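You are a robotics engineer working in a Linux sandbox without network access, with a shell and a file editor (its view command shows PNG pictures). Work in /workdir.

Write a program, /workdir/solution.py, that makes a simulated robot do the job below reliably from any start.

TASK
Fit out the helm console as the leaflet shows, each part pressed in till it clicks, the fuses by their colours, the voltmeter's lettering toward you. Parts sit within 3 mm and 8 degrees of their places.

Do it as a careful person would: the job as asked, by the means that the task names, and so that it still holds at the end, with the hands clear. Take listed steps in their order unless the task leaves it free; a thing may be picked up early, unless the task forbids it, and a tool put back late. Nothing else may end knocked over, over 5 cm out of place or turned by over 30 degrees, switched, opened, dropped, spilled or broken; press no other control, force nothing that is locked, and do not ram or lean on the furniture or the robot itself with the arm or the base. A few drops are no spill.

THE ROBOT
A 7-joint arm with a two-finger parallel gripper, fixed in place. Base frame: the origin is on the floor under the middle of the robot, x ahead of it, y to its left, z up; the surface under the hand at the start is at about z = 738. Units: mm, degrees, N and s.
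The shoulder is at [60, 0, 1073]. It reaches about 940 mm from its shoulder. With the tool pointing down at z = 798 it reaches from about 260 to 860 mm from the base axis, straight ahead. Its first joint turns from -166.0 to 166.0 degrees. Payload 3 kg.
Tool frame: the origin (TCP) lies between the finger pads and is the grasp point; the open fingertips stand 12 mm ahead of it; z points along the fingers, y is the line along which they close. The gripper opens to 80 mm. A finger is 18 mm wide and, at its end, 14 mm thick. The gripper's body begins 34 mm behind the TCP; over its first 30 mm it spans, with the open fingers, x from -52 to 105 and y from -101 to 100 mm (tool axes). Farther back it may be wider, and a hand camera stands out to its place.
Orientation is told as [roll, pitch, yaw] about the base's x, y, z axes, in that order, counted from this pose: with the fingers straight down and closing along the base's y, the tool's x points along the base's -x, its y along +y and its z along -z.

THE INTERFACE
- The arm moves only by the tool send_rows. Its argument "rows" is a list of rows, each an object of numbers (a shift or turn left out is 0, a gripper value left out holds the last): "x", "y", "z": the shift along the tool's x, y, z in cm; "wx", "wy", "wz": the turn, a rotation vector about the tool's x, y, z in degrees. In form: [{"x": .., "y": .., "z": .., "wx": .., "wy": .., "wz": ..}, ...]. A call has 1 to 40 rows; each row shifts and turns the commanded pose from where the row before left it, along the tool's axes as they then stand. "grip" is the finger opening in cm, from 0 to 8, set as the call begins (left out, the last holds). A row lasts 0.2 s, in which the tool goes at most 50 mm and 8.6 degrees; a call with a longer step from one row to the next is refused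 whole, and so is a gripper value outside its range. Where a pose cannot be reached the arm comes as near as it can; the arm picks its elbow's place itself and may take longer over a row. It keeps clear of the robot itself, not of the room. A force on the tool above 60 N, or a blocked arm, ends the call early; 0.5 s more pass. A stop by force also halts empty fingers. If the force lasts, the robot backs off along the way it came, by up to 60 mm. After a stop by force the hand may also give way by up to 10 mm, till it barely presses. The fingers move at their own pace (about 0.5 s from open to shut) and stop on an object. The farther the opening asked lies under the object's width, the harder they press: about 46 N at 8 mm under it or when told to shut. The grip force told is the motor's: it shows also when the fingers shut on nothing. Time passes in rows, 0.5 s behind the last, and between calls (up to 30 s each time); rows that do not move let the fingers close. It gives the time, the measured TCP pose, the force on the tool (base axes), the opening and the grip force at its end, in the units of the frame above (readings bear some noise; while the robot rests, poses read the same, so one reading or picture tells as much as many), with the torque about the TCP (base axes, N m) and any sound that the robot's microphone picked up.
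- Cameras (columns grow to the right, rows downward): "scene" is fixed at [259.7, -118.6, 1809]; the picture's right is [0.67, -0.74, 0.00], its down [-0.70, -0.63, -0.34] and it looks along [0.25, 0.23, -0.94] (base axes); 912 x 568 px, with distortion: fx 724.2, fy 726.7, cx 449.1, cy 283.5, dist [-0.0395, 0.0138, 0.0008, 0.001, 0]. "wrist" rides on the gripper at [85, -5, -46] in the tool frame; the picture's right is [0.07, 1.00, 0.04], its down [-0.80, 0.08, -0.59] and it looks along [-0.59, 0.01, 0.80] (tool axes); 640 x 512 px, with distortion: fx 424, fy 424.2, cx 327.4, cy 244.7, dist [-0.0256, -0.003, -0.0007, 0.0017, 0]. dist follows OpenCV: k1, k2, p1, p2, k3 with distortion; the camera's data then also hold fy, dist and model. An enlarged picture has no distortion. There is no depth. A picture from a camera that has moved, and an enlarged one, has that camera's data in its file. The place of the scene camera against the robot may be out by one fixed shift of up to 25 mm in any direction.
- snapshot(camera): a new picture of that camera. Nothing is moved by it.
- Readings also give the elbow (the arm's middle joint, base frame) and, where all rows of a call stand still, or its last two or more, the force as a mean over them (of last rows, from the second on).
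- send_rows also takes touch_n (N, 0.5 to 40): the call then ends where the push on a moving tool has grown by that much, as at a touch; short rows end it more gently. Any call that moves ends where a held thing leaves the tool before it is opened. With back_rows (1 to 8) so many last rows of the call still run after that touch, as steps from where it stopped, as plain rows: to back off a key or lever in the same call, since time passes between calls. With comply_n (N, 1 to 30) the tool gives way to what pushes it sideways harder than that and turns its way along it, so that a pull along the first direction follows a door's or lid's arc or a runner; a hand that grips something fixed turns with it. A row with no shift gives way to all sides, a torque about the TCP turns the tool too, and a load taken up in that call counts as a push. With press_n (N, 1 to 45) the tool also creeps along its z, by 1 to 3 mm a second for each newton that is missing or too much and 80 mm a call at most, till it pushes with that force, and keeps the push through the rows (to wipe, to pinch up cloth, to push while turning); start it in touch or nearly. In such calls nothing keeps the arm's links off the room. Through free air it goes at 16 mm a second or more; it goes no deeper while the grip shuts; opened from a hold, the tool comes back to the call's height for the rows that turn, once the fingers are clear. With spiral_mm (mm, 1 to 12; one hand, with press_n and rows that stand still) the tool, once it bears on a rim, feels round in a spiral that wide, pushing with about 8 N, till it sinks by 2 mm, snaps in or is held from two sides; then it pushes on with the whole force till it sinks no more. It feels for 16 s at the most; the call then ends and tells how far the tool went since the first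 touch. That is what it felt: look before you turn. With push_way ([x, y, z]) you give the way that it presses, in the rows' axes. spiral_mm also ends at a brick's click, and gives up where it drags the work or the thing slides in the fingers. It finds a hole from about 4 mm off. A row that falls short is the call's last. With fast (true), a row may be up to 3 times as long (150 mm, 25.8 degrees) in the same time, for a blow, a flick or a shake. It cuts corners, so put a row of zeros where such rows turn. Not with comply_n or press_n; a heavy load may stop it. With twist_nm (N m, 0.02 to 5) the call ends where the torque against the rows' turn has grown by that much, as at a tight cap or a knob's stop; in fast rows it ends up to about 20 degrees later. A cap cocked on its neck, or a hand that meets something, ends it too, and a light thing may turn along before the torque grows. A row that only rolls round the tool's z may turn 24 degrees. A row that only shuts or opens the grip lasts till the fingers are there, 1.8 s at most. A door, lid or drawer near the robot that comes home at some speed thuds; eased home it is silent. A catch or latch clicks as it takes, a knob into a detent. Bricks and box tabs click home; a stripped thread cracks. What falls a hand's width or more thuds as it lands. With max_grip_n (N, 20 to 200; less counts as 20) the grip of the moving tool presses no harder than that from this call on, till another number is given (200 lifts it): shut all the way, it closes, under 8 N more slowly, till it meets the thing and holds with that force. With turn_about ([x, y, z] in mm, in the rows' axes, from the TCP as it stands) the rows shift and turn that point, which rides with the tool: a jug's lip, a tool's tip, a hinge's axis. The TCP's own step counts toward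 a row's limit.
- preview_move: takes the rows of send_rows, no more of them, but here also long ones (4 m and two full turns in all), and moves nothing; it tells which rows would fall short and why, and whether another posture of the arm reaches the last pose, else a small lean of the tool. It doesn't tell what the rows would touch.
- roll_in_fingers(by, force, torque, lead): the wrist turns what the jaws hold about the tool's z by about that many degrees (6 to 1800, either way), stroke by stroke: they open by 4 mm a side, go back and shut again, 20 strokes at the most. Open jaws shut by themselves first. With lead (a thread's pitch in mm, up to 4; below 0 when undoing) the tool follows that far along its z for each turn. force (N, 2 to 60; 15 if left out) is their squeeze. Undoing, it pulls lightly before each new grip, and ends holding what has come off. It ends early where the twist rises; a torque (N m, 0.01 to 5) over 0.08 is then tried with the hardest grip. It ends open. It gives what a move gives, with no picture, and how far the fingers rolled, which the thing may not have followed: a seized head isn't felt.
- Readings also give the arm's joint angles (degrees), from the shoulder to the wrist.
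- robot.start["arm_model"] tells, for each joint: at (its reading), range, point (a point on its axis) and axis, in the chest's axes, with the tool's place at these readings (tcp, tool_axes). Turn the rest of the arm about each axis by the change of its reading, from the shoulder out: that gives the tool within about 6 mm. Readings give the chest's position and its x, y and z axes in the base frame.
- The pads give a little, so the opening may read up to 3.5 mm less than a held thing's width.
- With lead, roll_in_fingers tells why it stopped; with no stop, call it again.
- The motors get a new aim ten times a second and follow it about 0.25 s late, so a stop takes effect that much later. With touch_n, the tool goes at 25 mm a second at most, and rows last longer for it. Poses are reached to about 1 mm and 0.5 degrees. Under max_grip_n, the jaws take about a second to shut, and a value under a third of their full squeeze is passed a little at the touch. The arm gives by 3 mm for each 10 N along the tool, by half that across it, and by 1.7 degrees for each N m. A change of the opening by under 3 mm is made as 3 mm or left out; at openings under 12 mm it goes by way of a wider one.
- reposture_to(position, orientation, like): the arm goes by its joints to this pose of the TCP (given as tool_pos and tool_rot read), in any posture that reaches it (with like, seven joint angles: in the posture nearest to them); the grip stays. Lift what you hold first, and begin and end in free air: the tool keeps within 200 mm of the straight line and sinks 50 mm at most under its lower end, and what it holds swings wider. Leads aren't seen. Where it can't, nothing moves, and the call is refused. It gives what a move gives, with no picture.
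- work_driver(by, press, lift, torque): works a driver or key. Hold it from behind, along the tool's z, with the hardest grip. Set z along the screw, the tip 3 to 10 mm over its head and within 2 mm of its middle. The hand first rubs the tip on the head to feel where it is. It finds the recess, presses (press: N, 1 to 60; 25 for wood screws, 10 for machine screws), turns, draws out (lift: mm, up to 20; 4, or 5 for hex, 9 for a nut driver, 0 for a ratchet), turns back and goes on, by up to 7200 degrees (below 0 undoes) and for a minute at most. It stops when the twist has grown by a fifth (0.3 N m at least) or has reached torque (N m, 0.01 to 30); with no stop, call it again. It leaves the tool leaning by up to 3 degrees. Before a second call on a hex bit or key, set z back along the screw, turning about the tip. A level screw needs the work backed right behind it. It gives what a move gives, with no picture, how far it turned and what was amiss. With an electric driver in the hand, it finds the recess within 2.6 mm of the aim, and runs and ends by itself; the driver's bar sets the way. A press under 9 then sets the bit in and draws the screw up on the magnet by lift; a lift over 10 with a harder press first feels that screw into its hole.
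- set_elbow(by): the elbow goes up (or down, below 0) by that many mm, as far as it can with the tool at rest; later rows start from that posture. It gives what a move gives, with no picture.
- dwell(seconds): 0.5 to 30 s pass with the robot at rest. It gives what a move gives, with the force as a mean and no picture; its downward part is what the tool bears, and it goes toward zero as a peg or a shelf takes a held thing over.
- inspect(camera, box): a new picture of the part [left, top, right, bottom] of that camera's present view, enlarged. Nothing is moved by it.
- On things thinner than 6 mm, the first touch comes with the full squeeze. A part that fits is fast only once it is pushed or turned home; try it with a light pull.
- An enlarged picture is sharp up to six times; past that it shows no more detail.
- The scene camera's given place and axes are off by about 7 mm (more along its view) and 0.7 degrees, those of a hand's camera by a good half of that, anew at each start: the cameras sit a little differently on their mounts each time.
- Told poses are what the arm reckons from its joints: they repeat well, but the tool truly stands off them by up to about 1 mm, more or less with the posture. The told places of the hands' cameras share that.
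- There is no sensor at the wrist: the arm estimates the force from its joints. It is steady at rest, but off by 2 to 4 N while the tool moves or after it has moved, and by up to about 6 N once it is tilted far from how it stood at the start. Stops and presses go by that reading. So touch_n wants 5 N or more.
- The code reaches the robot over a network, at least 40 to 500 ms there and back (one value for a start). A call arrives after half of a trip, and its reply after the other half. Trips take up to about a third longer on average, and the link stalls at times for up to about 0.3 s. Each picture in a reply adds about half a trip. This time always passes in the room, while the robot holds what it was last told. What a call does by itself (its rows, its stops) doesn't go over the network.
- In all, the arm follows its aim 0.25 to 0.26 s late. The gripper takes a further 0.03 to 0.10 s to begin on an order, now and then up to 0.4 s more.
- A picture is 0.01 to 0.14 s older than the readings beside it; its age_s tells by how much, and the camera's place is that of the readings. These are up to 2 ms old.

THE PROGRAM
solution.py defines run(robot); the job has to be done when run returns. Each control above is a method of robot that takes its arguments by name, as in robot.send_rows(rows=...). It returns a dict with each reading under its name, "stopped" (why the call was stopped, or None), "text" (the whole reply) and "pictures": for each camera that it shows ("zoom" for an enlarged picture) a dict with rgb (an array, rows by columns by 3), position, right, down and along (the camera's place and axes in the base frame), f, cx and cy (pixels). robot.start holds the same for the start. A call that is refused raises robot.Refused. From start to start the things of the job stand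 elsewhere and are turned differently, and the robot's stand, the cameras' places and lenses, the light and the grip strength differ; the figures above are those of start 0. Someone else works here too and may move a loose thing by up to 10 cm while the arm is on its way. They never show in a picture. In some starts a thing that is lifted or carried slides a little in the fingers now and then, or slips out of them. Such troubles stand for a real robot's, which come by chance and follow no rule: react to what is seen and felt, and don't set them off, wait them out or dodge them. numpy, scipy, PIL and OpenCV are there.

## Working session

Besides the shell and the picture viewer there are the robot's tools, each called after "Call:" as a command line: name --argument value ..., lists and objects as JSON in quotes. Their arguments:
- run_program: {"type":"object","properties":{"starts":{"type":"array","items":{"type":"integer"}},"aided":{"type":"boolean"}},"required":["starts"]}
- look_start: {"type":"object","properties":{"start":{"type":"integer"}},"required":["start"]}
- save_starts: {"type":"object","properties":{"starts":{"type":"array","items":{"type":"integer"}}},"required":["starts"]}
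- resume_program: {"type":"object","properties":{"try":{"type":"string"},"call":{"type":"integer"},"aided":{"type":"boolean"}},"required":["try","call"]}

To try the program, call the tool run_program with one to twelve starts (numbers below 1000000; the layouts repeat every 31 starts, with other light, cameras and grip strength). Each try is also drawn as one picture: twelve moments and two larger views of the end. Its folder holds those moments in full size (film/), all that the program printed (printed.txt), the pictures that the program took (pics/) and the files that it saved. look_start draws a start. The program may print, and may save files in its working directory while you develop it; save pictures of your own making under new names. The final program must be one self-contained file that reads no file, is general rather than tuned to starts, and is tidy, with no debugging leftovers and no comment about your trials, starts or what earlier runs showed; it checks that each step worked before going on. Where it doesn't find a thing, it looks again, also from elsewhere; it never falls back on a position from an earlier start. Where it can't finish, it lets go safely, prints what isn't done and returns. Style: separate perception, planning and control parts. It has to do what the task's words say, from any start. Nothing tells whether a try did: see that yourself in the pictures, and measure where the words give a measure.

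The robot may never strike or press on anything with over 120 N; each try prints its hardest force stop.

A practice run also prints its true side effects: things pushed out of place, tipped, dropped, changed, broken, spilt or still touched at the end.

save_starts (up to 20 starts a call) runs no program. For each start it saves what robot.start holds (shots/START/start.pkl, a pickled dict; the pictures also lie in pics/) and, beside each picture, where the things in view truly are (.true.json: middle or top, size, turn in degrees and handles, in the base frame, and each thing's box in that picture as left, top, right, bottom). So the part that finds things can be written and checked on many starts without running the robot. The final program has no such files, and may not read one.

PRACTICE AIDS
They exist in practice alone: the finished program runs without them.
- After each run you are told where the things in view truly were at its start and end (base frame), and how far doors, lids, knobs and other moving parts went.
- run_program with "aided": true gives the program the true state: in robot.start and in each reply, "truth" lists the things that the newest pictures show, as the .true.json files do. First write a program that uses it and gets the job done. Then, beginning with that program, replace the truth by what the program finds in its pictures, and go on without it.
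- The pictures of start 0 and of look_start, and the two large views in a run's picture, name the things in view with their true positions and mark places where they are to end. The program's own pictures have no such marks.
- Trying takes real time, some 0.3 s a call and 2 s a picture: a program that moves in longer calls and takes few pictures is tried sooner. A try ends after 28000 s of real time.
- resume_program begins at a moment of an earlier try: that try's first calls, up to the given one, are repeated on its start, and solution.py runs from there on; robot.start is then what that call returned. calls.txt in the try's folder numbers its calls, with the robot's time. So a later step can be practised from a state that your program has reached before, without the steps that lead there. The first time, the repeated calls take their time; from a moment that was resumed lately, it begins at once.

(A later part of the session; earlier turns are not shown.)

Call:
run_program --starts '[202,203,204,205,206,207,208,209,210,211,212,213]'

```text
start 202: the program ran to its end; ended at 1824 s after 1052 calls; force stops 0; side effects: none; picture: runs/038_start202/film.png
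truly, at the start (base frame, mm): lamp rocker middle [120.0, 523.0, 747.0], turned 12.0 degrees; lamp rocker middle [644.0, 556.0, 747.0], turned 55.0 degrees; lamp rocker middle [-62.0, 665.0, 747.0], turned 11.0 degrees; horn rocker middle [37.0, 601.0, 747.0], turned -67.0 degrees; voltmeter middle [134.0, 727.0, 750.0], turned -96.0 degrees; power outlet barrel middle [203.0, 391.0, 755.0], turned -65.0 degrees; main switch grip middle [158.0, 833.0, 751.0], turned -68.0 degrees; cube relay middle [527.0, 501.0, 749.0], turned 14.0 degrees; cube relay middle [44.0, 694.0, 749.0], turned 17.0 degrees; terminal boot middle [71.0, 422.0, 745.0], turned 34.0 degrees; terminal boot middle [126.0, 611.0, 745.0], turned -46.0 degrees; blade fuse middle [675.0, 281.0, 738.0], turned 12.0 degrees; blade fuse middle [489.0, 441.0, 738.0], turned -143.0 degrees; blade fuse middle [540.0, 190.0, 738.0], turned -9.0 degrees; blade fuse middle [496.0, 377.0, 738.0], turned -158.0 degrees; blade fuse middle [387.0, 294.0, 738.0], turned 165.0 degrees
truly, at the end (base frame, mm): lamp rocker middle [205.0, 520.0, 770.0], turned 138.0 degrees; lamp rocker middle [238.0, 490.0, 770.0], turned -42.0 degrees; lamp rocker middle [271.0, 461.0, 770.0], turned 139.0 degrees; horn rocker middle [305.0, 431.0, 770.0], turned -42.0 degrees; voltmeter middle [253.0, 555.0, 771.0], turned -42.0 degrees; power outlet barrel middle [351.0, 390.0, 768.0], turned -114.0 degrees; main switch grip middle [306.0, 501.0, 792.0], turned 138.0 degrees; cube relay middle [435.0, 469.0, 793.0], turned -42.0 degrees; cube relay middle [398.0, 502.0, 793.0], turned -42.0 degrees; terminal boot middle [360.0, 460.0, 793.0], turned -9.0 degrees; terminal boot middle [397.0, 426.0, 793.0], turned -88.0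 degrees; blade fuse middle [285.0, 602.0, 789.0], turned -42.0 degrees; blade fuse middle [302.0, 587.0, 789.0], turned -42.0 degrees; blade fuse middle [319.0, 571.0, 789.0], turned -42.0 degrees; blade fuse middle [337.0, 556.0, 789.0], turned 138.0 degrees; blade fuse middle [354.0, 541.0, 789.0], turned -42.0 degrees
black rocker: the robot refused a move
black rocker: the robot refused a move
All parts are pressed home.

start 203: the program ran to its end; ended at 1588 s after 993 calls; force stops 1, the hardest at 60 N; side effects: none; picture: runs/038_start203/film.png
truly, at the start (base frame, mm): lamp rocker middle [398.0, 303.0, 750.0], turned -148.0 degrees; lamp rocker middle [421.0, 391.0, 750.0], turned 142.0 degrees; lamp rocker middle [623.0, 250.0, 750.0], turned -139.0 degrees; horn rocker middle [406.0, 116.0, 750.0], turned 176.0 degrees; voltmeter middle [698.0, 357.0, 752.0], turned 19.0 degrees; power outlet barrel middle [650.0, 440.0, 757.0], turned 127.0 degrees; main switch grip middle [703.0, 165.0, 754.0], turned 82.0 degrees; cube relay middle [806.0, 346.0, 752.0], turned -40.0 degrees; cube relay middle [743.0, 13.0, 752.0], turned 131.0 degrees; terminal boot middle [381.0, 36.0, 748.0], turned 98.0 degrees; terminal boot middle [496.0, 440.0, 748.0], turned -73.0 degrees; blade fuse middle [610.0, -253.0, 740.0], turned -88.0 degrees; blade fuse middle [671.0, -185.0, 740.0], turned 33.0 degrees; blade fuse middle [437.0, -301.0, 740.0], turned 77.0 degrees; blade fuse middle [453.0, -157.0, 740.0], turned -34.0 degrees; blade fuse middle [713.0, -150.0, 740.0], turned -116.0 degrees
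truly, at the end (base frame, mm): lamp rocker middle [515.0, 119.0, 773.0], turned 91.0 degrees; lamp rocker middle [516.0, 74.0, 773.0], turned 91.0 degrees; lamp rocker middle [517.0, 29.0, 773.0], turned 91.0 degrees; horn rocker middle [518.0, -17.0, 773.0], turned -89.0 degrees; voltmeter middle [574.0, 107.0, 774.0], turned -89.0 degrees; power outlet barrel middle [519.0, -80.0, 771.0], turned 37.0 degrees; main switch grip middle [571.0, 31.0, 795.0], turned -89.0 degrees; cube relay middle [635.0, -37.0, 796.0], turned -89.0 degrees; cube relay middle [636.0, -88.0, 796.0], turned -89.0 degrees; terminal boot middle [577.0, -38.0, 796.0], turned 33.0 degrees; terminal boot middle [578.0, -89.0, 796.0], turned -157.0 degrees; blade fuse middle [632.0, 117.0, 792.0], turned -89.0 degrees; blade fuse middle [632.0, 93.0, 792.0], turned -89.0 degrees; blade fuse middle [633.0, 69.0, 792.0], turned -89.0 degrees; blade fuse middle [633.0, 46.0, 792.0], turned -89.0 degrees; blade fuse middle [634.0, 22.0, 792.0], turned -89.0 degrees
black relay: the part has moved
black relay: the part is not as it was seen
black relay: the part is not as it was seen
red rocker: the part has moved
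All parts are pressed home.

start 204: the program ran to its end; ended at 1349 s after 866 calls; force stops 0; side effects: none; picture: runs/038_start204/film.png
truly, at the start (base frame, mm): lamp rocker middle [231.0, 441.0, 760.0], turned -128.0 degrees; lamp rocker middle [346.0, 386.0, 760.0], turned 113.0 degrees; lamp rocker middle [509.0, 735.0, 760.0], turned 37.0 degrees; horn rocker middle [226.0, 564.0, 760.0], turned -11.0 degrees; voltmeter middle [443.0, 252.0, 763.0], turned 57.0 degrees; power outlet barrel middle [319.0, 776.0, 768.0], turned -120.0 degrees; main switch grip middle [575.0, 574.0, 764.0], turned 82.0 degrees; cube relay middle [323.0, 610.0, 762.0], turned 103.0 degrees; cube relay middle [462.0, 524.0, 762.0], turned -125.0 degrees; terminal boot middle [434.0, 552.0, 759.0], turned -15.0 degrees; terminal boot middle [867.0, 245.0, 759.0], turned -140.0 degrees; blade fuse middle [710.0, 159.0, 751.0], turned -67.0 degrees; blade fuse middle [637.0, 206.0, 751.0], turned -66.0 degrees; blade fuse middle [557.0, 91.0, 751.0], turned 97.0 degrees; blade fuse middle [572.0, 167.0, 751.0], turned -46.0 degrees; blade fuse middle [615.0, 100.0, 751.0], turned 9.0 degrees
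truly, at the end (base frame, mm): lamp rocker middle [486.0, 401.0, 783.0], turned 133.0 degrees; lamp rocker middle [516.0, 368.0, 783.0], turned 133.0 degrees; lamp rocker middle [455.0, 433.0, 783.0], turned 133.0 degrees; horn rocker middle [546.0, 335.0, 783.0], turned -47.0 degrees; voltmeter middle [507.0, 464.0, 784.0], turned -47.0 degrees; power outlet barrel middle [588.0, 290.0, 782.0], turned 13.0 degrees; main switch grip middle [554.0, 405.0, 805.0], turned -47.0 degrees; cube relay middle [646.0, 397.0, 806.0], turned -47.0 degrees; cube relay middle [680.0, 360.0, 806.0], turned -47.0 degrees; terminal boot middle [604.0, 358.0, 806.0], turned -63.0 degrees; terminal boot middle [638.0, 321.0, 806.0], turned 54.0 degrees; blade fuse middle [590.0, 457.0, 802.0], turned -48.0 degrees; blade fuse middle [559.0, 491.0, 802.0], turned -47.0 degrees; blade fuse middle [575.0, 474.0, 802.0], turned -47.0 degrees; blade fuse middle [543.0, 508.0, 802.0], turned -47.0 degrees; blade fuse middle [606.0, 440.0, 802.0], turned -48.0 degrees
All parts are pressed home.

start 205: the program ran to its end; ended at 1904 s after 1100 calls; force stops 0; side effects: none; picture: runs/038_start205/film.png
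truly, at the start (base frame, mm): lamp rocker middle [376.0, 786.0, 749.0], turned 170.0 degrees; lamp rocker middle [189.0, 423.0, 749.0], turned 125.0 degrees; lamp rocker middle [577.0, 355.0, 749.0], turned -82.0 degrees; horn rocker middle [288.0, 728.0, 749.0], turned 19.0 degrees; voltmeter middle [216.0, 312.0, 752.0], turned -59.0 degrees; power outlet barrel middle [-47.0, 690.0, 758.0], turned -89.0 degrees; main switch grip middle [135.0, 551.0, 754.0], turned -105.0 degrees; cube relay middle [127.0, 454.0, 751.0], turned -38.0 degrees; cube relay middle [244.0, 606.0, 751.0], turned -61.0 degrees; terminal boot middle [146.0, 636.0, 747.0], turned -113.0 degrees; terminal boot middle [60.0, 727.0, 747.0], turned 89.0 degrees; blade fuse middle [571.0, 122.0, 739.0], turned -63.0 degrees; blade fuse middle [339.0, 161.0, 739.0], turned 115.0 degrees; blade fuse middle [674.0, 207.0, 739.0], turned -47.0 degrees; blade fuse middle [376.0, 215.0, 739.0], turned 0.0 degrees; blade fuse middle [617.0, 219.0, 739.0], turned -128.0 degrees
truly, at the end (base frame, mm): lamp rocker middle [282.0, 428.0, 774.0], turned 134.0 degrees; lamp rocker middle [249.0, 463.0, 774.0], turned 134.0 degrees; lamp rocker middle [316.0, 392.0, 774.0], turned -46.0 degrees; horn rocker middle [349.0, 357.0, 774.0], turned -46.0 degrees; voltmeter middle [304.0, 497.0, 775.0], turned -46.0 degrees; power outlet barrel middle [396.0, 308.0, 773.0], turned 130.0 degrees; main switch grip middle [357.0, 433.0, 798.0], turned 134.0 degrees; cube relay middle [495.0, 387.0, 799.0], turned -46.0 degrees; cube relay middle [458.0, 426.0, 799.0], turned -46.0 degrees; terminal boot middle [412.0, 383.0, 799.0], turned -160.0 degrees; terminal boot middle [450.0, 344.0, 799.0], turned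 160.0 degrees; blade fuse middle [396.0, 491.0, 795.0], turned -48.0 degrees; blade fuse middle [361.0, 527.0, 795.0], turned -47.0 degrees; blade fuse middle [378.0, 509.0, 795.0], turned -47.0 degrees; blade fuse middle [343.0, 546.0, 795.0], turned -46.0 degrees; blade fuse middle [413.0, 472.0, 795.0], turned -46.0 degrees
black relay: the part has moved
black rocker: the part slipped out of the fingers
black rocker: the part slipped out of the fingers
All parts are pressed home.

start 206: the program ran to its end; ended at 1562 s after 893 calls; force stops 0; side effects: none; picture: runs/038_start206/film.png
truly, at the start (base frame, mm): lamp rocker middle [393.0, 234.0, 756.0], turned -7.0 degrees; lamp rocker middle [158.0, 645.0, 756.0], turned 61.0 degrees; lamp rocker middle [221.0, 568.0, 756.0], turned -9.0 degrees; horn rocker middle [119.0, 413.0, 756.0], turned 143.0 degrees; voltmeter middle [291.0, 472.0, 759.0], turned 0.0 degrees; power outlet barrel middle [312.0, 600.0, 764.0], turned 79.0 degrees; main switch grip middle [204.0, 759.0, 760.0], turned 89.0 degrees; cube relay middle [265.0, 290.0, 758.0], turned 49.0 degrees; cube relay middle [185.0, 697.0, 758.0], turned -25.0 degrees; terminal boot middle [331.0, 745.0, 754.0], turned 18.0 degrees; terminal boot middle [500.0, 132.0, 754.0], turned -1.0 degrees; blade fuse middle [769.0, 339.0, 747.0], turned -97.0 degrees; blade fuse middle [668.0, 224.0, 747.0], turned -74.0 degrees; blade fuse middle [763.0, 205.0, 747.0], turned 77.0 degrees; blade fuse middle [651.0, 340.0, 747.0], turned 47.0 degrees; blade fuse middle [668.0, 293.0, 747.0], turned -161.0 degrees
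truly, at the end (base frame, mm): lamp rocker middle [398.0, 345.0, 779.0], turned -47.0 degrees; lamp rocker middle [337.0, 409.0, 779.0], turned 134.0 degrees; lamp rocker middle [367.0, 377.0, 779.0], turned -47.0 degrees; horn rocker middle [428.0, 313.0, 779.0], turned -46.0 degrees; voltmeter middle [387.0, 439.0, 780.0], turned -46.0 degrees; power outlet barrel middle [470.0, 269.0, 778.0], turned -57.0 degrees; main switch grip middle [435.0, 382.0, 801.0], turned -46.0 degrees; cube relay middle [526.0, 376.0, 802.0], turned -46.0 degrees; cube relay middle [560.0, 340.0, 802.0], turned -46.0 degrees; terminal boot middle [485.0, 337.0, 802.0], turned 35.0 degrees; terminal boot middle [519.0, 301.0, 802.0], turned -138.0 degrees; blade fuse middle [422.0, 484.0, 798.0], turned -46.0 degrees; blade fuse middle [438.0, 467.0, 798.0], turned -47.0 degrees; blade fuse middle [454.0, 451.0, 798.0], turned -46.0 degrees; blade fuse middle [470.0, 434.0, 798.0], turned -46.0 degrees; blade fuse middle [486.0, 417.0, 798.0], turned -46.0 degrees
All parts are pressed home.

start 207: the program ran to its end; ended at 1471 s after 904 calls; force stops 0; side effects: none; picture: runs/038_start207/film.png
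truly, at the start (base frame, mm): lamp rocker middle [112.0, 630.0, 745.0], turned 58.0 degrees; lamp rocker middle [170.0, 710.0, 745.0], turned 41.0 degrees; lamp rocker middle [482.0, 626.0, 745.0], turned -21.0 degrees; horn rocker middle [431.0, 734.0, 745.0], turned -42.0 degrees; voltmeter middle [210.0, 636.0, 748.0], turned 15.0 degrees; power outlet barrel middle [247.0, 491.0, 753.0], turned 73.0 degrees; main switch grip middle [530.0, 177.0, 749.0], turned -93.0 degrees; cube relay middle [207.0, 557.0, 747.0], turned -46.0 degrees; cube relay middle [314.0, 612.0, 747.0], turned 126.0 degrees; terminal boot middle [498.0, 61.0, 743.0], turned -157.0 degrees; terminal boot middle [217.0, 780.0, 743.0], turned -160.0 degrees; blade fuse middle [646.0, 55.0, 736.0], turned 83.0 degrees; blade fuse middle [708.0, 347.0, 736.0], turned -44.0 degrees; blade fuse middle [767.0, 282.0, 736.0], turned -151.0 degrees; blade fuse middle [666.0, 280.0, 748.0], turned 131.0 degrees; blade fuse middle [475.0, 141.0, 736.0], turned 64.0 degrees
truly, at the end (base frame, mm): lamp rocker middle [408.0, 381.0, 769.0], turned -51.0 degrees; lamp rocker middle [351.0, 452.0, 769.0], turned 129.0 degrees; lamp rocker middle [379.0, 417.0, 769.0], turned 129.0 degrees; horn rocker middle [437.0, 346.0, 769.0], turned -51.0 degrees; voltmeter middle [405.0, 479.0, 770.0], turned -51.0 degrees; power outlet barrel middle [477.0, 296.0, 767.0], turned -66.0 degrees; main switch grip middle [450.0, 416.0, 791.0], turned 129.0 degrees; cube relay middle [543.0, 402.0, 792.0], turned -51.0 degrees; cube relay middle [575.0, 362.0, 792.0], turned -51.0 degrees; terminal boot middle [497.0, 365.0, 792.0], turned 155.0 degrees; terminal boot middle [530.0, 325.0, 792.0], turned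 99.0 degrees; blade fuse middle [445.0, 522.0, 788.0], turned -51.0 degrees; blade fuse middle [460.0, 504.0, 788.0], turned -51.0 degrees; blade fuse middle [475.0, 485.0, 788.0], turned -51.0 degrees; blade fuse middle [490.0, 466.0, 788.0], turned -51.0 degrees; blade fuse middle [505.0, 448.0, 788.0], turned -51.0 degrees
black relay: the part slipped out of the fingers
All parts are pressed home.

start 208: the program ran to its end; ended at 1487 s after 802 calls; force stops 1, the hardest at 82 N; side effects: none; picture: runs/038_start208/film.png
truly, at the start (base frame, mm): lamp rocker middle [451.0, -304.0, 754.0], turned 44.0 degrees; lamp rocker middle [823.0, 436.0, 754.0], turned 38.0 degrees; lamp rocker middle [681.0, -127.0, 754.0], turned 30.0 degrees; horn rocker middle [614.0, 447.0, 754.0], turned 37.0 degrees; voltmeter middle [531.0, 367.0, 756.0], turned -26.0 degrees; power outlet barrel middle [430.0, 470.0, 762.0], turned -35.0 degrees; main switch grip middle [765.0, 481.0, 758.0], turned -96.0 degrees; cube relay middle [698.0, 302.0, 756.0], turned 173.0 degrees; cube relay middle [444.0, 115.0, 756.0], turned 75.0 degrees; terminal boot middle [585.0, 277.0, 752.0], turned 20.0 degrees; terminal boot middle [409.0, 202.0, 752.0], turned -104.0 degrees; blade fuse middle [718.0, -81.0, 744.0], turned 151.0 degrees; blade fuse middle [431.0, -88.0, 744.0], turned 82.0 degrees; blade fuse middle [414.0, -224.0, 744.0], turned -34.0 degrees; blade fuse middle [423.0, -27.0, 744.0], turned 178.0 degrees; blade fuse middle [388.0, -79.0, 744.0], turned 51.0 degrees
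truly, at the end (base frame, mm): lamp rocker middle [451.0, -304.0, 754.0], turned 44.0 degrees; lamp rocker middle [404.0, 336.0, 761.0], turned 0.0 degrees; lamp rocker middle [681.0, -127.0, 754.0], turned 30.0 degrees; horn rocker middle [630.0, 338.0, 754.0], turned -40.0 degrees; voltmeter middle [591.0, 197.0, 779.0], turned -89.0 degrees; power outlet barrel middle [430.0, 470.0, 762.0], turned -35.0 degrees; main switch grip middle [814.0, 531.0, 756.0], turned -136.0 degrees; cube relay middle [654.0, -8.0, 802.0], turned -89.0 degrees; cube relay middle [653.0, 46.0, 802.0], turned -90.0 degrees; terminal boot middle [585.0, 277.0, 752.0], turned 20.0 degrees; terminal boot middle [409.0, 202.0, 752.0], turned -104.0 degrees; blade fuse middle [651.0, 206.0, 798.0], turned -90.0 degrees; blade fuse middle [651.0, 181.0, 798.0], turned -89.0 degrees; blade fuse middle [652.0, 157.0, 798.0], turned -89.0 degrees; blade fuse middle [652.0, 132.0, 798.0], turned -89.0 degrees; blade fuse middle [652.0, 107.0, 798.0], turned -89.0 degrees
red fuse: there is no room for the hand
red switch grip: the part has moved
red switch grip: the part has moved
red switch grip: the part has moved
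red switch grip: the part has moved
red switch grip: the part has moved
Not fitted: red switch grip, red boot, black boot, black rocker, black rocker, black rocker, red rocker, black outlet

start 209: the program ran to its end; ended at 1550 s after 999 calls; force stops 0; side effects: none; picture: runs/038_start209/film.png
truly, at the start (base frame, mm): lamp rocker middle [330.0, 584.0, 757.0], turned 32.0 degrees; lamp rocker middle [306.0, 335.0, 757.0], turned -156.0 degrees; lamp rocker middle [131.0, 562.0, 757.0], turned -42.0 degrees; horn rocker middle [769.0, 297.0, 757.0], turned -179.0 degrees; voltmeter middle [390.0, 614.0, 760.0], turned -43.0 degrees; power outlet barrel middle [654.0, 419.0, 765.0], turned 162.0 degrees; main switch grip middle [401.0, 233.0, 761.0], turned 8.0 degrees; cube relay middle [539.0, 536.0, 759.0], turned -90.0 degrees; cube relay middle [349.0, 290.0, 759.0], turned 101.0 degrees; terminal boot middle [350.0, 403.0, 755.0], turned -93.0 degrees; terminal boot middle [401.0, 489.0, 755.0], turned -119.0 degrees; blade fuse middle [666.0, -1.0, 748.0], turned 55.0 degrees; blade fuse middle [697.0, 232.0, 748.0], turned -130.0 degrees; blade fuse middle [838.0, 7.0, 748.0], turned -6.0 degrees; blade fuse middle [671.0, 194.0, 748.0], turned 70.0 degrees; blade fuse middle [826.0, 193.0, 748.0], turned 15.0 degrees
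truly, at the end (base frame, mm): lamp rocker middle [484.0, 322.0, 781.0], turned 138.0 degrees; lamp rocker middle [449.0, 352.0, 781.0], turned -42.0 degrees; lamp rocker middle [518.0, 292.0, 781.0], turned -42.0 degrees; horn rocker middle [552.0, 261.0, 781.0], turned -42.0 degrees; voltmeter middle [499.0, 389.0, 782.0], turned -42.0 degrees; power outlet barrel middle [600.0, 219.0, 779.0], turned 61.0 degrees; main switch grip middle [553.0, 333.0, 803.0], turned -42.0 degrees; cube relay middle [687.0, 301.0, 804.0], turned -42.0 degrees; cube relay middle [648.0, 335.0, 804.0], turned -42.0 degrees; terminal boot middle [609.0, 291.0, 804.0], turned -165.0 degrees; terminal boot middle [648.0, 256.0, 804.0], turned 170.0 degrees; blade fuse middle [585.0, 390.0, 800.0], turned -41.0 degrees; blade fuse middle [549.0, 422.0, 800.0], turned -41.0 degrees; blade fuse middle [567.0, 406.0, 800.0], turned -42.0 degrees; blade fuse middle [532.0, 438.0, 800.0], turned -42.0 degrees; blade fuse middle [603.0, 374.0, 800.0], turned -42.0 degrees
black rocker: the part is not as it was seen
All parts are pressed home.

start 210: the program ran to its end; ended at 1470 s after 912 calls; force stops 0; side effects: none; picture: runs/038_start210/film.png
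truly, at the start (base frame, mm): lamp rocker middle [462.0, -89.0, 756.0], turned 172.0 degrees; lamp rocker middle [771.0, -50.0, 756.0], turned -88.0 degrees; lamp rocker middle [561.0, 264.0, 756.0], turned -176.0 degrees; horn rocker middle [497.0, 210.0, 756.0], turned -135.0 degrees; voltmeter middle [672.0, 78.0, 758.0], turned -161.0 degrees; power outlet barrel middle [861.0, 156.0, 764.0], turned -90.0 degrees; main switch grip middle [742.0, 170.0, 760.0], turned 106.0 degrees; cube relay middle [505.0, -16.0, 758.0], turned -101.0 degrees; cube relay middle [615.0, 128.0, 758.0], turned -21.0 degrees; terminal boot middle [839.0, 222.0, 754.0], turned -117.0 degrees; terminal boot middle [649.0, -535.0, 754.0], turned -8.0 degrees; blade fuse middle [740.0, -379.0, 746.0], turned -141.0 degrees; blade fuse middle [543.0, -315.0, 746.0], turned 169.0 degrees; blade fuse middle [436.0, -383.0, 746.0], turned 141.0 degrees; blade fuse middle [672.0, -395.0, 746.0], turned 22.0 degrees; blade fuse middle [493.0, -339.0, 746.0], turned -24.0 degrees
truly, at the end (base frame, mm): lamp rocker middle [584.0, -84.0, 779.0], turned 84.0 degrees; lamp rocker middle [579.0, -129.0, 779.0], turned 84.0 degrees; lamp rocker middle [589.0, -39.0, 779.0], turned 84.0 degrees; horn rocker middle [574.0, -174.0, 779.0], turned -96.0 degrees; voltmeter middle [646.0, -58.0, 780.0], turned -96.0 degrees; power outlet barrel middle [567.0, -236.0, 778.0], turned -95.0 degrees; main switch grip middle [633.0, -134.0, 801.0], turned -96.0 degrees; cube relay middle [682.0, -260.0, 802.0], turned -96.0 degrees; cube relay middle [688.0, -209.0, 802.0], turned -96.0 degrees; terminal boot middle [630.0, -203.0, 802.0], turned -127.0 degrees; terminal boot middle [625.0, -253.0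, 802.0], turned 81.0 degrees; blade fuse middle [704.0, -57.0, 798.0], turned -96.0 degrees; blade fuse middle [701.0, -80.0, 798.0], turned -96.0 degrees; blade fuse middle [699.0, -103.0, 798.0], turned -96.0 degrees; blade fuse middle [696.0, -127.0, 798.0], turned -96.0 degrees; blade fuse middle [694.0, -150.0, 798.0], turned -96.0 degrees
All parts are pressed home.

start 211: the program ran to its end; ended at 1438 s after 1000 calls; force stops 0; side effects: none; picture: runs/038_start211/film.png
truly, at the start (base frame, mm): lamp rocker middle [801.0, 203.0, 747.0], turned -103.0 degrees; lamp rocker middle [506.0, 344.0, 747.0], turned -93.0 degrees; lamp rocker middle [423.0, -147.0, 747.0], turned 29.0 degrees; horn rocker middle [560.0, 225.0, 747.0], turned 28.0 degrees; voltmeter middle [659.0, 233.0, 750.0], turned 83.0 degrees; power outlet barrel middle [765.0, 294.0, 755.0], turned -144.0 degrees; main switch grip middle [529.0, 117.0, 751.0], turned 164.0 degrees; cube relay middle [485.0, 38.0, 749.0], turned -174.0 degrees; cube relay middle [757.0, -110.0, 749.0], turned -31.0 degrees; terminal boot middle [692.0, 120.0, 745.0], turned 123.0 degrees; terminal boot middle [466.0, 122.0, 745.0], turned -78.0 degrees; blade fuse middle [406.0, -341.0, 737.0], turned -61.0 degrees; blade fuse middle [424.0, -236.0, 737.0], turned -23.0 degrees; blade fuse middle [485.0, -501.0, 737.0], turned 33.0 degrees; blade fuse middle [664.0, -356.0, 737.0], turned -121.0 degrees; blade fuse middle [445.0, -462.0, 737.0], turned -72.0 degrees
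truly, at the end (base frame, mm): lamp rocker middle [563.0, -30.0, 772.0], turned 84.0 degrees; lamp rocker middle [558.0, -79.0, 772.0], turned -96.0 degrees; lamp rocker middle [568.0, 18.0, 772.0], turned 84.0 degrees; horn rocker middle [553.0, -127.0, 772.0], turned -96.0 degrees; voltmeter middle [629.0, -2.0, 773.0], turned -96.0 degrees; power outlet barrel middle [546.0, -194.0, 770.0], turned 2.0 degrees; main switch grip middle [615.0, -84.0, 796.0], turned -96.0 degrees; cube relay middle [675.0, -164.0, 797.0], turned -96.0 degrees; cube relay middle [669.0, -219.0, 797.0], turned -96.0 degrees; terminal boot middle [613.0, -158.0, 797.0], turned -37.0 degrees; terminal boot middle [607.0, -212.0, 797.0], turned 67.0 degrees; blade fuse middle [684.0, -76.0, 792.0], turned -95.0 degrees; blade fuse middle [689.0, -26.0, 792.0], turned -96.0 degrees; blade fuse middle [687.0, -51.0, 792.0], turned -97.0 degrees; blade fuse middle [692.0, 0.0, 792.0], turned -96.0 degrees; blade fuse middle [681.0, -101.0, 792.0], turned -96.0 degrees
green fuse: the part is not as it was seen
black relay: the part is not as it was seen
All parts are pressed home.

start 212: the program ran to its end; ended at 1345 s after 908 calls; force stops 0; side effects: none; picture: runs/038_start212/film.png
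truly, at the start (base frame, mm): lamp rocker middle [453.0, 525.0, 755.0], turned -148.0 degrees; lamp rocker middle [491.0, 17.0, 755.0], turned 180.0 degrees; lamp rocker middle [711.0, 583.0, 755.0], turned -109.0 degrees; horn rocker middle [536.0, 327.0, 755.0], turned -39.0 degrees; voltmeter middle [378.0, 464.0, 757.0], turned -167.0 degrees; power outlet barrel middle [481.0, 125.0, 763.0], turned 117.0 degrees; main switch grip middle [477.0, 404.0, 759.0], turned 135.0 degrees; cube relay middle [741.0, 204.0, 757.0], turned -75.0 degrees; cube relay middle [602.0, 338.0, 757.0], turned -148.0 degrees; terminal boot middle [437.0, 313.0, 753.0], turned 74.0 degrees; terminal boot middle [610.0, 548.0, 753.0], turned 46.0 degrees; blade fuse middle [778.0, -36.0, 745.0], turned 76.0 degrees; blade fuse middle [762.0, 54.0, 745.0], turned -146.0 degrees; blade fuse middle [781.0, -167.0, 745.0], turned 150.0 degrees; blade fuse middle [520.0, -91.0, 745.0], turned -86.0 degrees; blade fuse middle [523.0, -187.0, 745.0], turned -166.0 degrees
truly, at the end (base frame, mm): lamp rocker middle [539.0, 243.0, 779.0], turned 95.0 degrees; lamp rocker middle [544.0, 197.0, 779.0], turned 95.0 degrees; lamp rocker middle [548.0, 151.0, 779.0], turned 95.0 degrees; horn rocker middle [552.0, 105.0, 779.0], turned -84.0 degrees; voltmeter middle [601.0, 236.0, 780.0], turned -85.0 degrees; power outlet barrel middle [558.0, 40.0, 777.0], turned -59.0 degrees; main switch grip middle [603.0, 157.0, 801.0], turned -85.0 degrees; cube relay middle [674.0, 92.0, 803.0], turned -85.0 degrees; cube relay middle [678.0, 41.0, 803.0], turned -85.0 degrees; terminal boot middle [614.0, 87.0, 802.0], turned -8.0 degrees; terminal boot middle [619.0, 35.0, 802.0], turned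 -157.0 degrees; blade fuse middle [660.0, 249.0, 798.0], turned -84.0 degrees; blade fuse middle [662.0, 225.0, 798.0], turned -85.0 degrees; blade fuse middle [664.0, 201.0, 798.0], turned -85.0 degrees; blade fuse middle [666.0, 177.0, 798.0], turned -85.0 degrees; blade fuse middle [668.0, 153.0, 798.0], turned -85.0 degrees
All parts are pressed home.

start 213: the program ran to its end; ended at 1378 s after 629 calls; force stops 0; side effects: none; picture: runs/038_start213/film.png
truly, at the start (base frame, mm): lamp rocker middle [803.0, -349.0, 746.0], turned 69.0 degrees; lamp rocker middle [600.0, -224.0, 746.0], turned -92.0 degrees; lamp rocker middle [789.0, -151.0, 746.0], turned 134.0 degrees; horn rocker middle [288.0, -385.0, 746.0], turned -137.0 degrees; voltmeter middle [582.0, -283.0, 748.0], turned 42.0 degrees; power outlet barrel middle [382.0, -279.0, 753.0], turned -121.0 degrees; main switch grip middle [727.0, -372.0, 750.0], turned -153.0 degrees; cube relay middle [772.0, -216.0, 748.0], turned 2.0 degrees; cube relay middle [704.0, -423.0, 748.0], turned 72.0 degrees; terminal boot middle [762.0, -101.0, 744.0], turned 157.0 degrees; terminal boot middle [247.0, -767.0, 744.0], turned -113.0 degrees; blade fuse middle [217.0, -598.0, 737.0], turned -50.0 degrees; blade fuse middle [412.0, -677.0, 737.0], turned -62.0 degrees; blade fuse middle [134.0, -661.0, 737.0], turned -44.0 degrees; blade fuse middle [349.0, -708.0, 737.0], turned -143.0 degrees; blade fuse middle [349.0, -642.0, 737.0], turned 32.0 degrees
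truly, at the end (base frame, mm): lamp rocker middle [803.0, -349.0, 746.0], turned 69.0 degrees; lamp rocker middle [600.0, -224.0, 746.0], turned -92.0 degrees; lamp rocker middle [789.0, -151.0, 746.0], turned 134.0 degrees; horn rocker middle [288.0, -385.0, 746.0], turned -137.0 degrees; voltmeter middle [582.0, -283.0, 748.0], turned 42.0 degrees; power outlet barrel middle [382.0, -279.0, 753.0], turned -121.0 degrees; main switch grip middle [727.0, -372.0, 750.0], turned -153.0 degrees; cube relay middle [772.0, -216.0, 748.0], turned 2.0 degrees; cube relay middle [704.0, -423.0, 748.0], turned 72.0 degrees; terminal boot middle [762.0, -101.0, 744.0], turned 157.0 degrees; blade fuse middle [527.0, -475.0, 786.0], turned -140.0 degrees; blade fuse middle [562.0, -446.0, 786.0], turned -140.0 degrees; blade fuse middle [544.0, -461.0, 786.0], turned -140.0 degrees; blade fuse middle [579.0, -432.0, 786.0], turned -140.0 degrees; blade fuse middle [510.0, -489.0, 786.0], turned -140.0 degrees; fuse cover middle [388.0, -768.0, 751.0], turned 28.0 degrees
Not fitted: clear cover, black relay, black relay, red switch grip, black voltmeter, red boot, black boot, black rocker, black rocker, black rocker, red rocker, black outlet
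```

```bash
cd /workdir; grep -n "SEAT black relay" runs/038_start208/log.txt; awk -F'[][]' '$2>=490' runs/038_start208/log.txt | grep -v "^\[[0-9]*\]     \(repo\|send\)" | cut -c1-170 | head -120; grep -n "passed its limit" runs/038_start208/log.txt | cut -c1-200
```

```text
624:[537] SEAT black relay True
731:[627] SEAT black relay True
[502] END insert None
[502] BEGIN press
[502] HOME [653.2  45.2 835. ] black relay press
[506] CONSOLE [ 0.6 -0.3  0.4]
[519] END press None
[519] BEGIN press
[519] HOME [653.2  45.2 835. ] black relay press
[522] CONSOLE [ 0.7 -0.2  0.3]
[537] END press None
[537] SEAT black relay True
[537] PLAN black relay [-198.7  110.5  -27.1] up [-1. -0.  0.] (False, 'w', 29, 'lean', 10, 10, 'cost', array([0.2, 0.3, 0. , 6.4]), 'proud', 0.0) 1.6 s
[537] BEGIN take
[541] CONFIRM relay True [ 0.8  0.7  0.  -0.  -0.  -0. ]
[545] CONFIRM relay True [-0.5  0.6  0.  -0.  -0.  -0.6]
[547] INHAND [ 0.1 -0.7 -0.5 -0.1  0.4  0. ] origin [0.2 0.7 0.4] 0.95
[549] END take None
[549] BEGIN set_down
[552] INHAND [ 0.5 -0.1  0.1 -0.1  0.1 -0. ] origin [ 0.5  0.1 -0.2] 0.97
[557] END set_down None
[557] ADD black relay [-211. -180.  -27.] 1.5 [-1.  0.  0.]
[557] PLAN black relay [-211. -180.  -27.] up [-1.  0.  0.] (True, 'w', 29, 'lean', 28, 62, 'cost', array([0.8, 0. , 2.6, 3.4]), 'proud', 0.0) 1.3 s
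[557] BEGIN take
[561] CONFIRM relay True [ 0.3 -0.8 -0.  -0.  -0.  -0.5]
[565] CONFIRM relay True [ 1.   1.2  0.  -0.  -0.  -1.1]
[567] INHAND [ 0.1 -1.1 -0.1 -0.1  0.2  0.1] origin [ 0.2  1.1 -0.1] 0.95
[569] END take None
[569] BEGIN insert
[572] CONSOLE [-0.7 -0.3  0. ]
[573] INHAND [ 0.4 -0.1  0.1 -0.1  0.   0. ] origin [-0.1  0.3  0.3] 0.94
[573] HOME [654.3 -11.7 813.4] black relay lean 61 proud 0.0 entry 11.0
[580] TAP relay [654.3 -11.7 813.4] below rim 2.9
[595] END insert None
[595] BEGIN press
[595] HOME [653.7  -8.5 835. ] black relay press
[598] CONSOLE [-0.5  1.9  0. ]
[611] END press None
[611] BEGIN press
[611] HOME [653.7  -8.5 835. ] black relay press
[614] CONSOLE [-0.6  2.   0. ]
[627] END press None
[627] SEAT black relay True
[627] PLAN red switch grip [-377.   179.   -24.9] up [-0.  0.  1.] (True, 'w', 10, 'lean', 28, 28, 'cost', array([0.8, 0.8, 0.8, 2.5]), 'proud', 0.0) 0.7 s
[627] BEGIN take
[631] CONFIRM switch grip True [-1.9 -0.5 -0.  -0.   0.   0.2]
[635] CONFIRM switch grip False [0. 0. 0. 0. 0. 0.]
[636] SETBACK the part has moved
[636] SCAN [-376.5  177.2  -24.9] ()
[639] ADD red switch grip [-427.   228.9  -26.7] 1.89 [ 0.7 -0.   0.7]
[639] PLAN red switch grip [-427.   228.9  -26.7] up [ 0.7 -0.   0.7] None 19.9 s
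[639] BEGIN drag
[643] CONFIRM rocker True [-2.9 -0.8 -0.   0.   0.  -0.4]
[646] CONFIRM rocker True [ 0.2  0.1 -0.  -0.  -0.   0.2]
[651] SCAN [-325.3  204.5  -24. ] ()
[654] ADD black rocker [-333.8  236.5  -29.2] 1.79 [ 1.  -0.   0.1]
[654] END drag None
[654] PLAN red switch grip [-427.   228.9  -26.7] up [ 0.7 -0.   0.7] None 20.2 s
[654] BEGIN drag
[658] CONFIRM rocker True [-2.1 -1.  -0.  -0.  -0.  -0.3]
[661] CONFIRM rocker True [-0.5 -0.6 -0.  -0.  -0.  -2. ]
[666] SCAN [-322.   206.6  -24.1] ()
[669] ADD black rocker [-335.4  237.3  -29.2] 1.78 [ 1.  -0.   0.1]
[669] END drag None
[669] PLAN red switch grip [-427.   228.9  -26.7] up [ 0.7 -0.   0.7] None 21.7 s
[669] BEGIN drag
[673] CONFIRM rocker True [-2.2 -0.8 -0.  -0.  -0.  -0.3]
[676] CONFIRM rocker True [-0.1 -0.5 -0.  -0.   0.  -1.5]
[681] SCAN [-323.8  208.2  -24. ] ()
[684] ADD black rocker [-339.6  238.5  -29.2] 1.77 [ 1.  -0.   0.1]
[684] END drag None
[684] PLAN red switch grip [-427.   228.9  -26.7] up [ 0.7 -0.   0.7] None 21.1 s
[684] BEGIN take
[688] CONFIRM rocker True [-3.5 -1.2 -0.   0.   0.   1.9]
[692] CONFIRM rocker False [0. 0. 0. 0. 0. 0.]
[693] SETBACK the part has moved
[693] SCAN [-338.5  235.   -29.2] ()
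[696] ADD black rocker [-339.6  238.   -29.2] 1.75 [1.  0.  0.1]
[696] PLAN red switch grip [-427.   228.9  -26.7] up [ 0.7 -0.   0.7] None 21.4 s
[696] BEGIN take
[700] CONFIRM rocker True [-3.3 -1.9 -0.   0.   0.   2.1]
[704] CONFIRM rocker False [0. 0. 0. 0. 0. 0.]
[705] SETBACK the part has moved
[705] SCAN [-337.9  234.7  -29.2] ()
[708] ADD black rocker [-339.5  238.4  -29.2] 1.77 [1.  0.  0.1]
[708] PLAN red switch grip [-427.   228.9  -26.7] up [ 0.7 -0.   0.7] None 21.9 s
[708] BEGIN take
[712] CONFIRM rocker True [-3.2 -1.8 -0.  -0.   0.   2.1]
[716] CONFIRM rocker False [0. 0. 0. 0. 0. 0.]
[717] SETBACK the part has moved
[717] SCAN [-337.8  235.1  -29.2] ()
[720] ADD black rocker [-339.4  238.4  -29.2] 1.76 [ 1.  -0.   0.1]
[720] PLAN red switch grip [-427.   228.9  -26.7] up [ 0.7 -0.   0.7] None 20.1 s
[720] BEGIN take
[724] CONFIRM rocker True [-3.3 -1.4 -0.  -0.   0.   2. ]
[728] CONFIRM rocker False [0. 0. 0. 0. 0. 0.]
[729] SETBACK the part has moved
[729] SCAN [-338.2  235.   -29.2] ()
[732] ADD black rocker [-339.5  238.3  -29.2] 1.77 [ 1.  -0.   0.1]
[732] PLAN red switch grip [-427.   228.9  -26.7] up [ 0.7 -0.   0.7] None 21.0 s
[732] BEGIN take
[736] CONFIRM rocker True [-3.7 -1.8 -0.   0.   0.   2.4]
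[740] CONFIRM rocker True [ 3.6  1.4 -0.   0.  -0.  -2. ]
[742] INHAND [ 0.5 -0.7  0.9 -0.1 -1.1 -0.1] origin [ 0.8 -0.3 -0.7] 0.73
[744] END take None
[744] BEGIN set_down
[748] INHAND [ 0.3 -0.4  0.1 -0.  -1.1 -0. ] origin [ 0.1 -0.4 -0.2] 0.86
[753] END set_down None
[753] ADD black rocker [-236.  -180.   -20.9] 1.5 [0. 0. 1.]
[753] PLAN red switch grip [-427.   228.9  -26.7] up [ 0.7 -0.   0.7] None 19.0 s
[753] BEGIN take
[757] CONFIRM rocker True [-0.4  1.  -0.   0.  -0.   0.3]
[761] CONFIRM rocker True [-0.3  0.2  0.  -0.   0.   0.1]
[763] INHAND [ 0.2 -0.9 -0.3 -0.3  0.1 -0.1] origin [-0.4  0.8  0.3] 0.79
[765] END take None
[765] BEGIN set_down
[768] INHAND [-0.  -0.2  0.2 -0.3 -0.2  0.1] origin [ 0.1  0.1 -0.3] 0.96
[773] END set_down None
[773] ADD red rocker [-236.    45.   -29.1] 1.5 [1.  0.  0.1]
[773] PLAN red switch grip [-427.   228.9  -26.7] up [ 0.7 -0.   0.7] None 18.6 s
[773] SEAT red switch grip False
[773] PLAN black voltmeter [-264.9  -55.   -26.3] up [0. 0. 1.] (True, 'w', 32, 'lean', 0, 0, 'cost', array([0., 0., 0., 0.]), 'proud', 0.0) 0.1 s
598:[516]     send  [652.7  46.6 833.5] F [-0.2  2.8  2.3] gap 0.0 stopped in row 3: the force on the tool passed its limit at 82 N (the readings are from after the stop) {'heard': 'snap'}
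```

```bash
cd /workdir; grep -n "cover" runs/038_start213/log.txt | cut -c1-170 | head -30; ls runs/038_start213/*.pkl
```

```text
29:[38] ADD clear cover [266.9 196.  -23.8] 1.66 [-0. -0.  1.]
448:[383] PLAN clear cover [266.9 196.  -23.8] up [-0. -0.  1.] ('drag', 21, array([-38.7,  45.9,   0. ])) 10.6 s
452:[387] CONFIRM cover True [-0.7  0.5  0.   0.  -0.  -0.3]
455:[390] CONFIRM cover True [-0.1  0.   0.   0.  -0.   0.1]
463:[398] ADD clear cover [268.2 197.3 -23.8] 1.68 [-0.  0.  1.]
465:[398] PLAN clear cover [268.2 197.3 -23.8] up [-0.  0.  1.] ('drag', 21, array([-38.7,  45.9,   0. ])) 11.0 s
469:[402] CONFIRM cover True [-0.4  0.5 -0.   0.   0.   0.2]
472:[405] CONFIRM cover True [-0.1 -0.1  0.   0.  -0.   0.1]
480:[413] ADD clear cover [270.9 199.6 -23.8] 1.66 [-0. -0.  1.]
483:[414] PLAN clear cover [270.9 199.6 -23.8] up [-0. -0.  1.] ('drag', 21, array([-38.7,  45.9,   0. ])) 12.5 s
487:[418] CONFIRM cover True [-0.7  0.8  0.   0.  -0.  -0. ]
490:[421] CONFIRM cover True [ 0.1  0.   0.   0.  -0.   0. ]
498:[429] ADD clear cover [273.  201.3 -23.8] 1.65 [-0. -0.  1.]
500:[429] PLAN clear cover [273.  201.3 -23.8] up [-0. -0.  1.] ('drag', 30, array([-38.7,  45.9,   0. ])) 13.6 s
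504:[433] CONFIRM cover True [-0.   0.1  0.   0.   0.  -0. ]
507:[436] CONFIRM cover True [-0.   0.1  0.  -0.   0.  -0. ]
515:[444] ADD clear cover [274.6 201.8 -23.8] 1.66 [-0. -0.  1.]
517:[444] PLAN clear cover [274.6 201.8 -23.8] up [-0. -0.  1.] ('drag', 30, array([-38.7,  45.9,   0. ])) 15.8 s
521:[448] CONFIRM cover True [0.2 0.2 0.  0.  0.  0. ]
524:[451] CONFIRM cover True [-0.1  0.1  0.   0.  -0.  -0.1]
532:[459] ADD clear cover [275.3 204.7 -23.8] 1.68 [-0.  0.  1.]
534:[459] PLAN clear cover [275.3 204.7 -23.8] up [-0.  0.  1.] ('drag', 30, array([-38.7,  45.9,   0. ])) 14.4 s
538:[463] CONFIRM cover True [-0.1  0.1  0.   0.   0.  -0.3]
541:[466] CONFIRM cover True [-0.4  0.2  0.   0.  -0.   0.2]
549:[474] ADD clear cover [277.  206.2 -23.8] 1.64 [-0. -0.  1.]
551:[474] PLAN clear cover [277.  206.2 -23.8] up [-0. -0.  1.] ('drag', 30, array([-38.7,  45.9,   0. ])) 16.6 s
555:[478] CONFIRM cover True [ 0.   0.3  0.   0.   0.  -0.2]
558:[481] CONFIRM cover True [ 0.   0.2  0.   0.  -0.   0.1]
566:[489] ADD clear cover [278.9 208.  -23.8] 1.65 [-0. -0.  1.]
568:[489] PLAN clear cover [278.9 208.  -23.8] up [-0. -0.  1.] ('drag', 30, array([-38.7,  45.9,   0. ])) 18.7 s
runs/038_start213/ck0026.pkl
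runs/038_start213/ck0092.pkl
runs/038_start213/ck0133.pkl
runs/038_start213/ck0154.pkl
runs/038_start213/ck0195.pkl
runs/038_start213/ck0216.pkl
runs/038_start213/ck0256.pkl
runs/038_start213/ck0277.pkl
runs/038_start213/ck0318.pkl
runs/038_start213/ck0339.pkl
runs/038_start213/ck0383.pkl
runs/038_start213/ck0398.pkl
runs/038_start213/ck0414.pkl
runs/038_start213/ck0429.pkl
runs/038_start213/ck0444.pkl
runs/038_start213/ck0459.pkl
runs/038_start213/ck0474.pkl
runs/038_start213/ck0489.pkl
runs/038_start213/ck0504.pkl
runs/038_start213/ck0519.pkl
runs/038_start213/ck0534.pkl
runs/038_start213/ck0549.pkl
runs/038_start213/ck0564.pkl
runs/038_start213/ck0580.pkl
runs/038_start213/ck0596.pkl
runs/038_start213/ck0611.pkl
```

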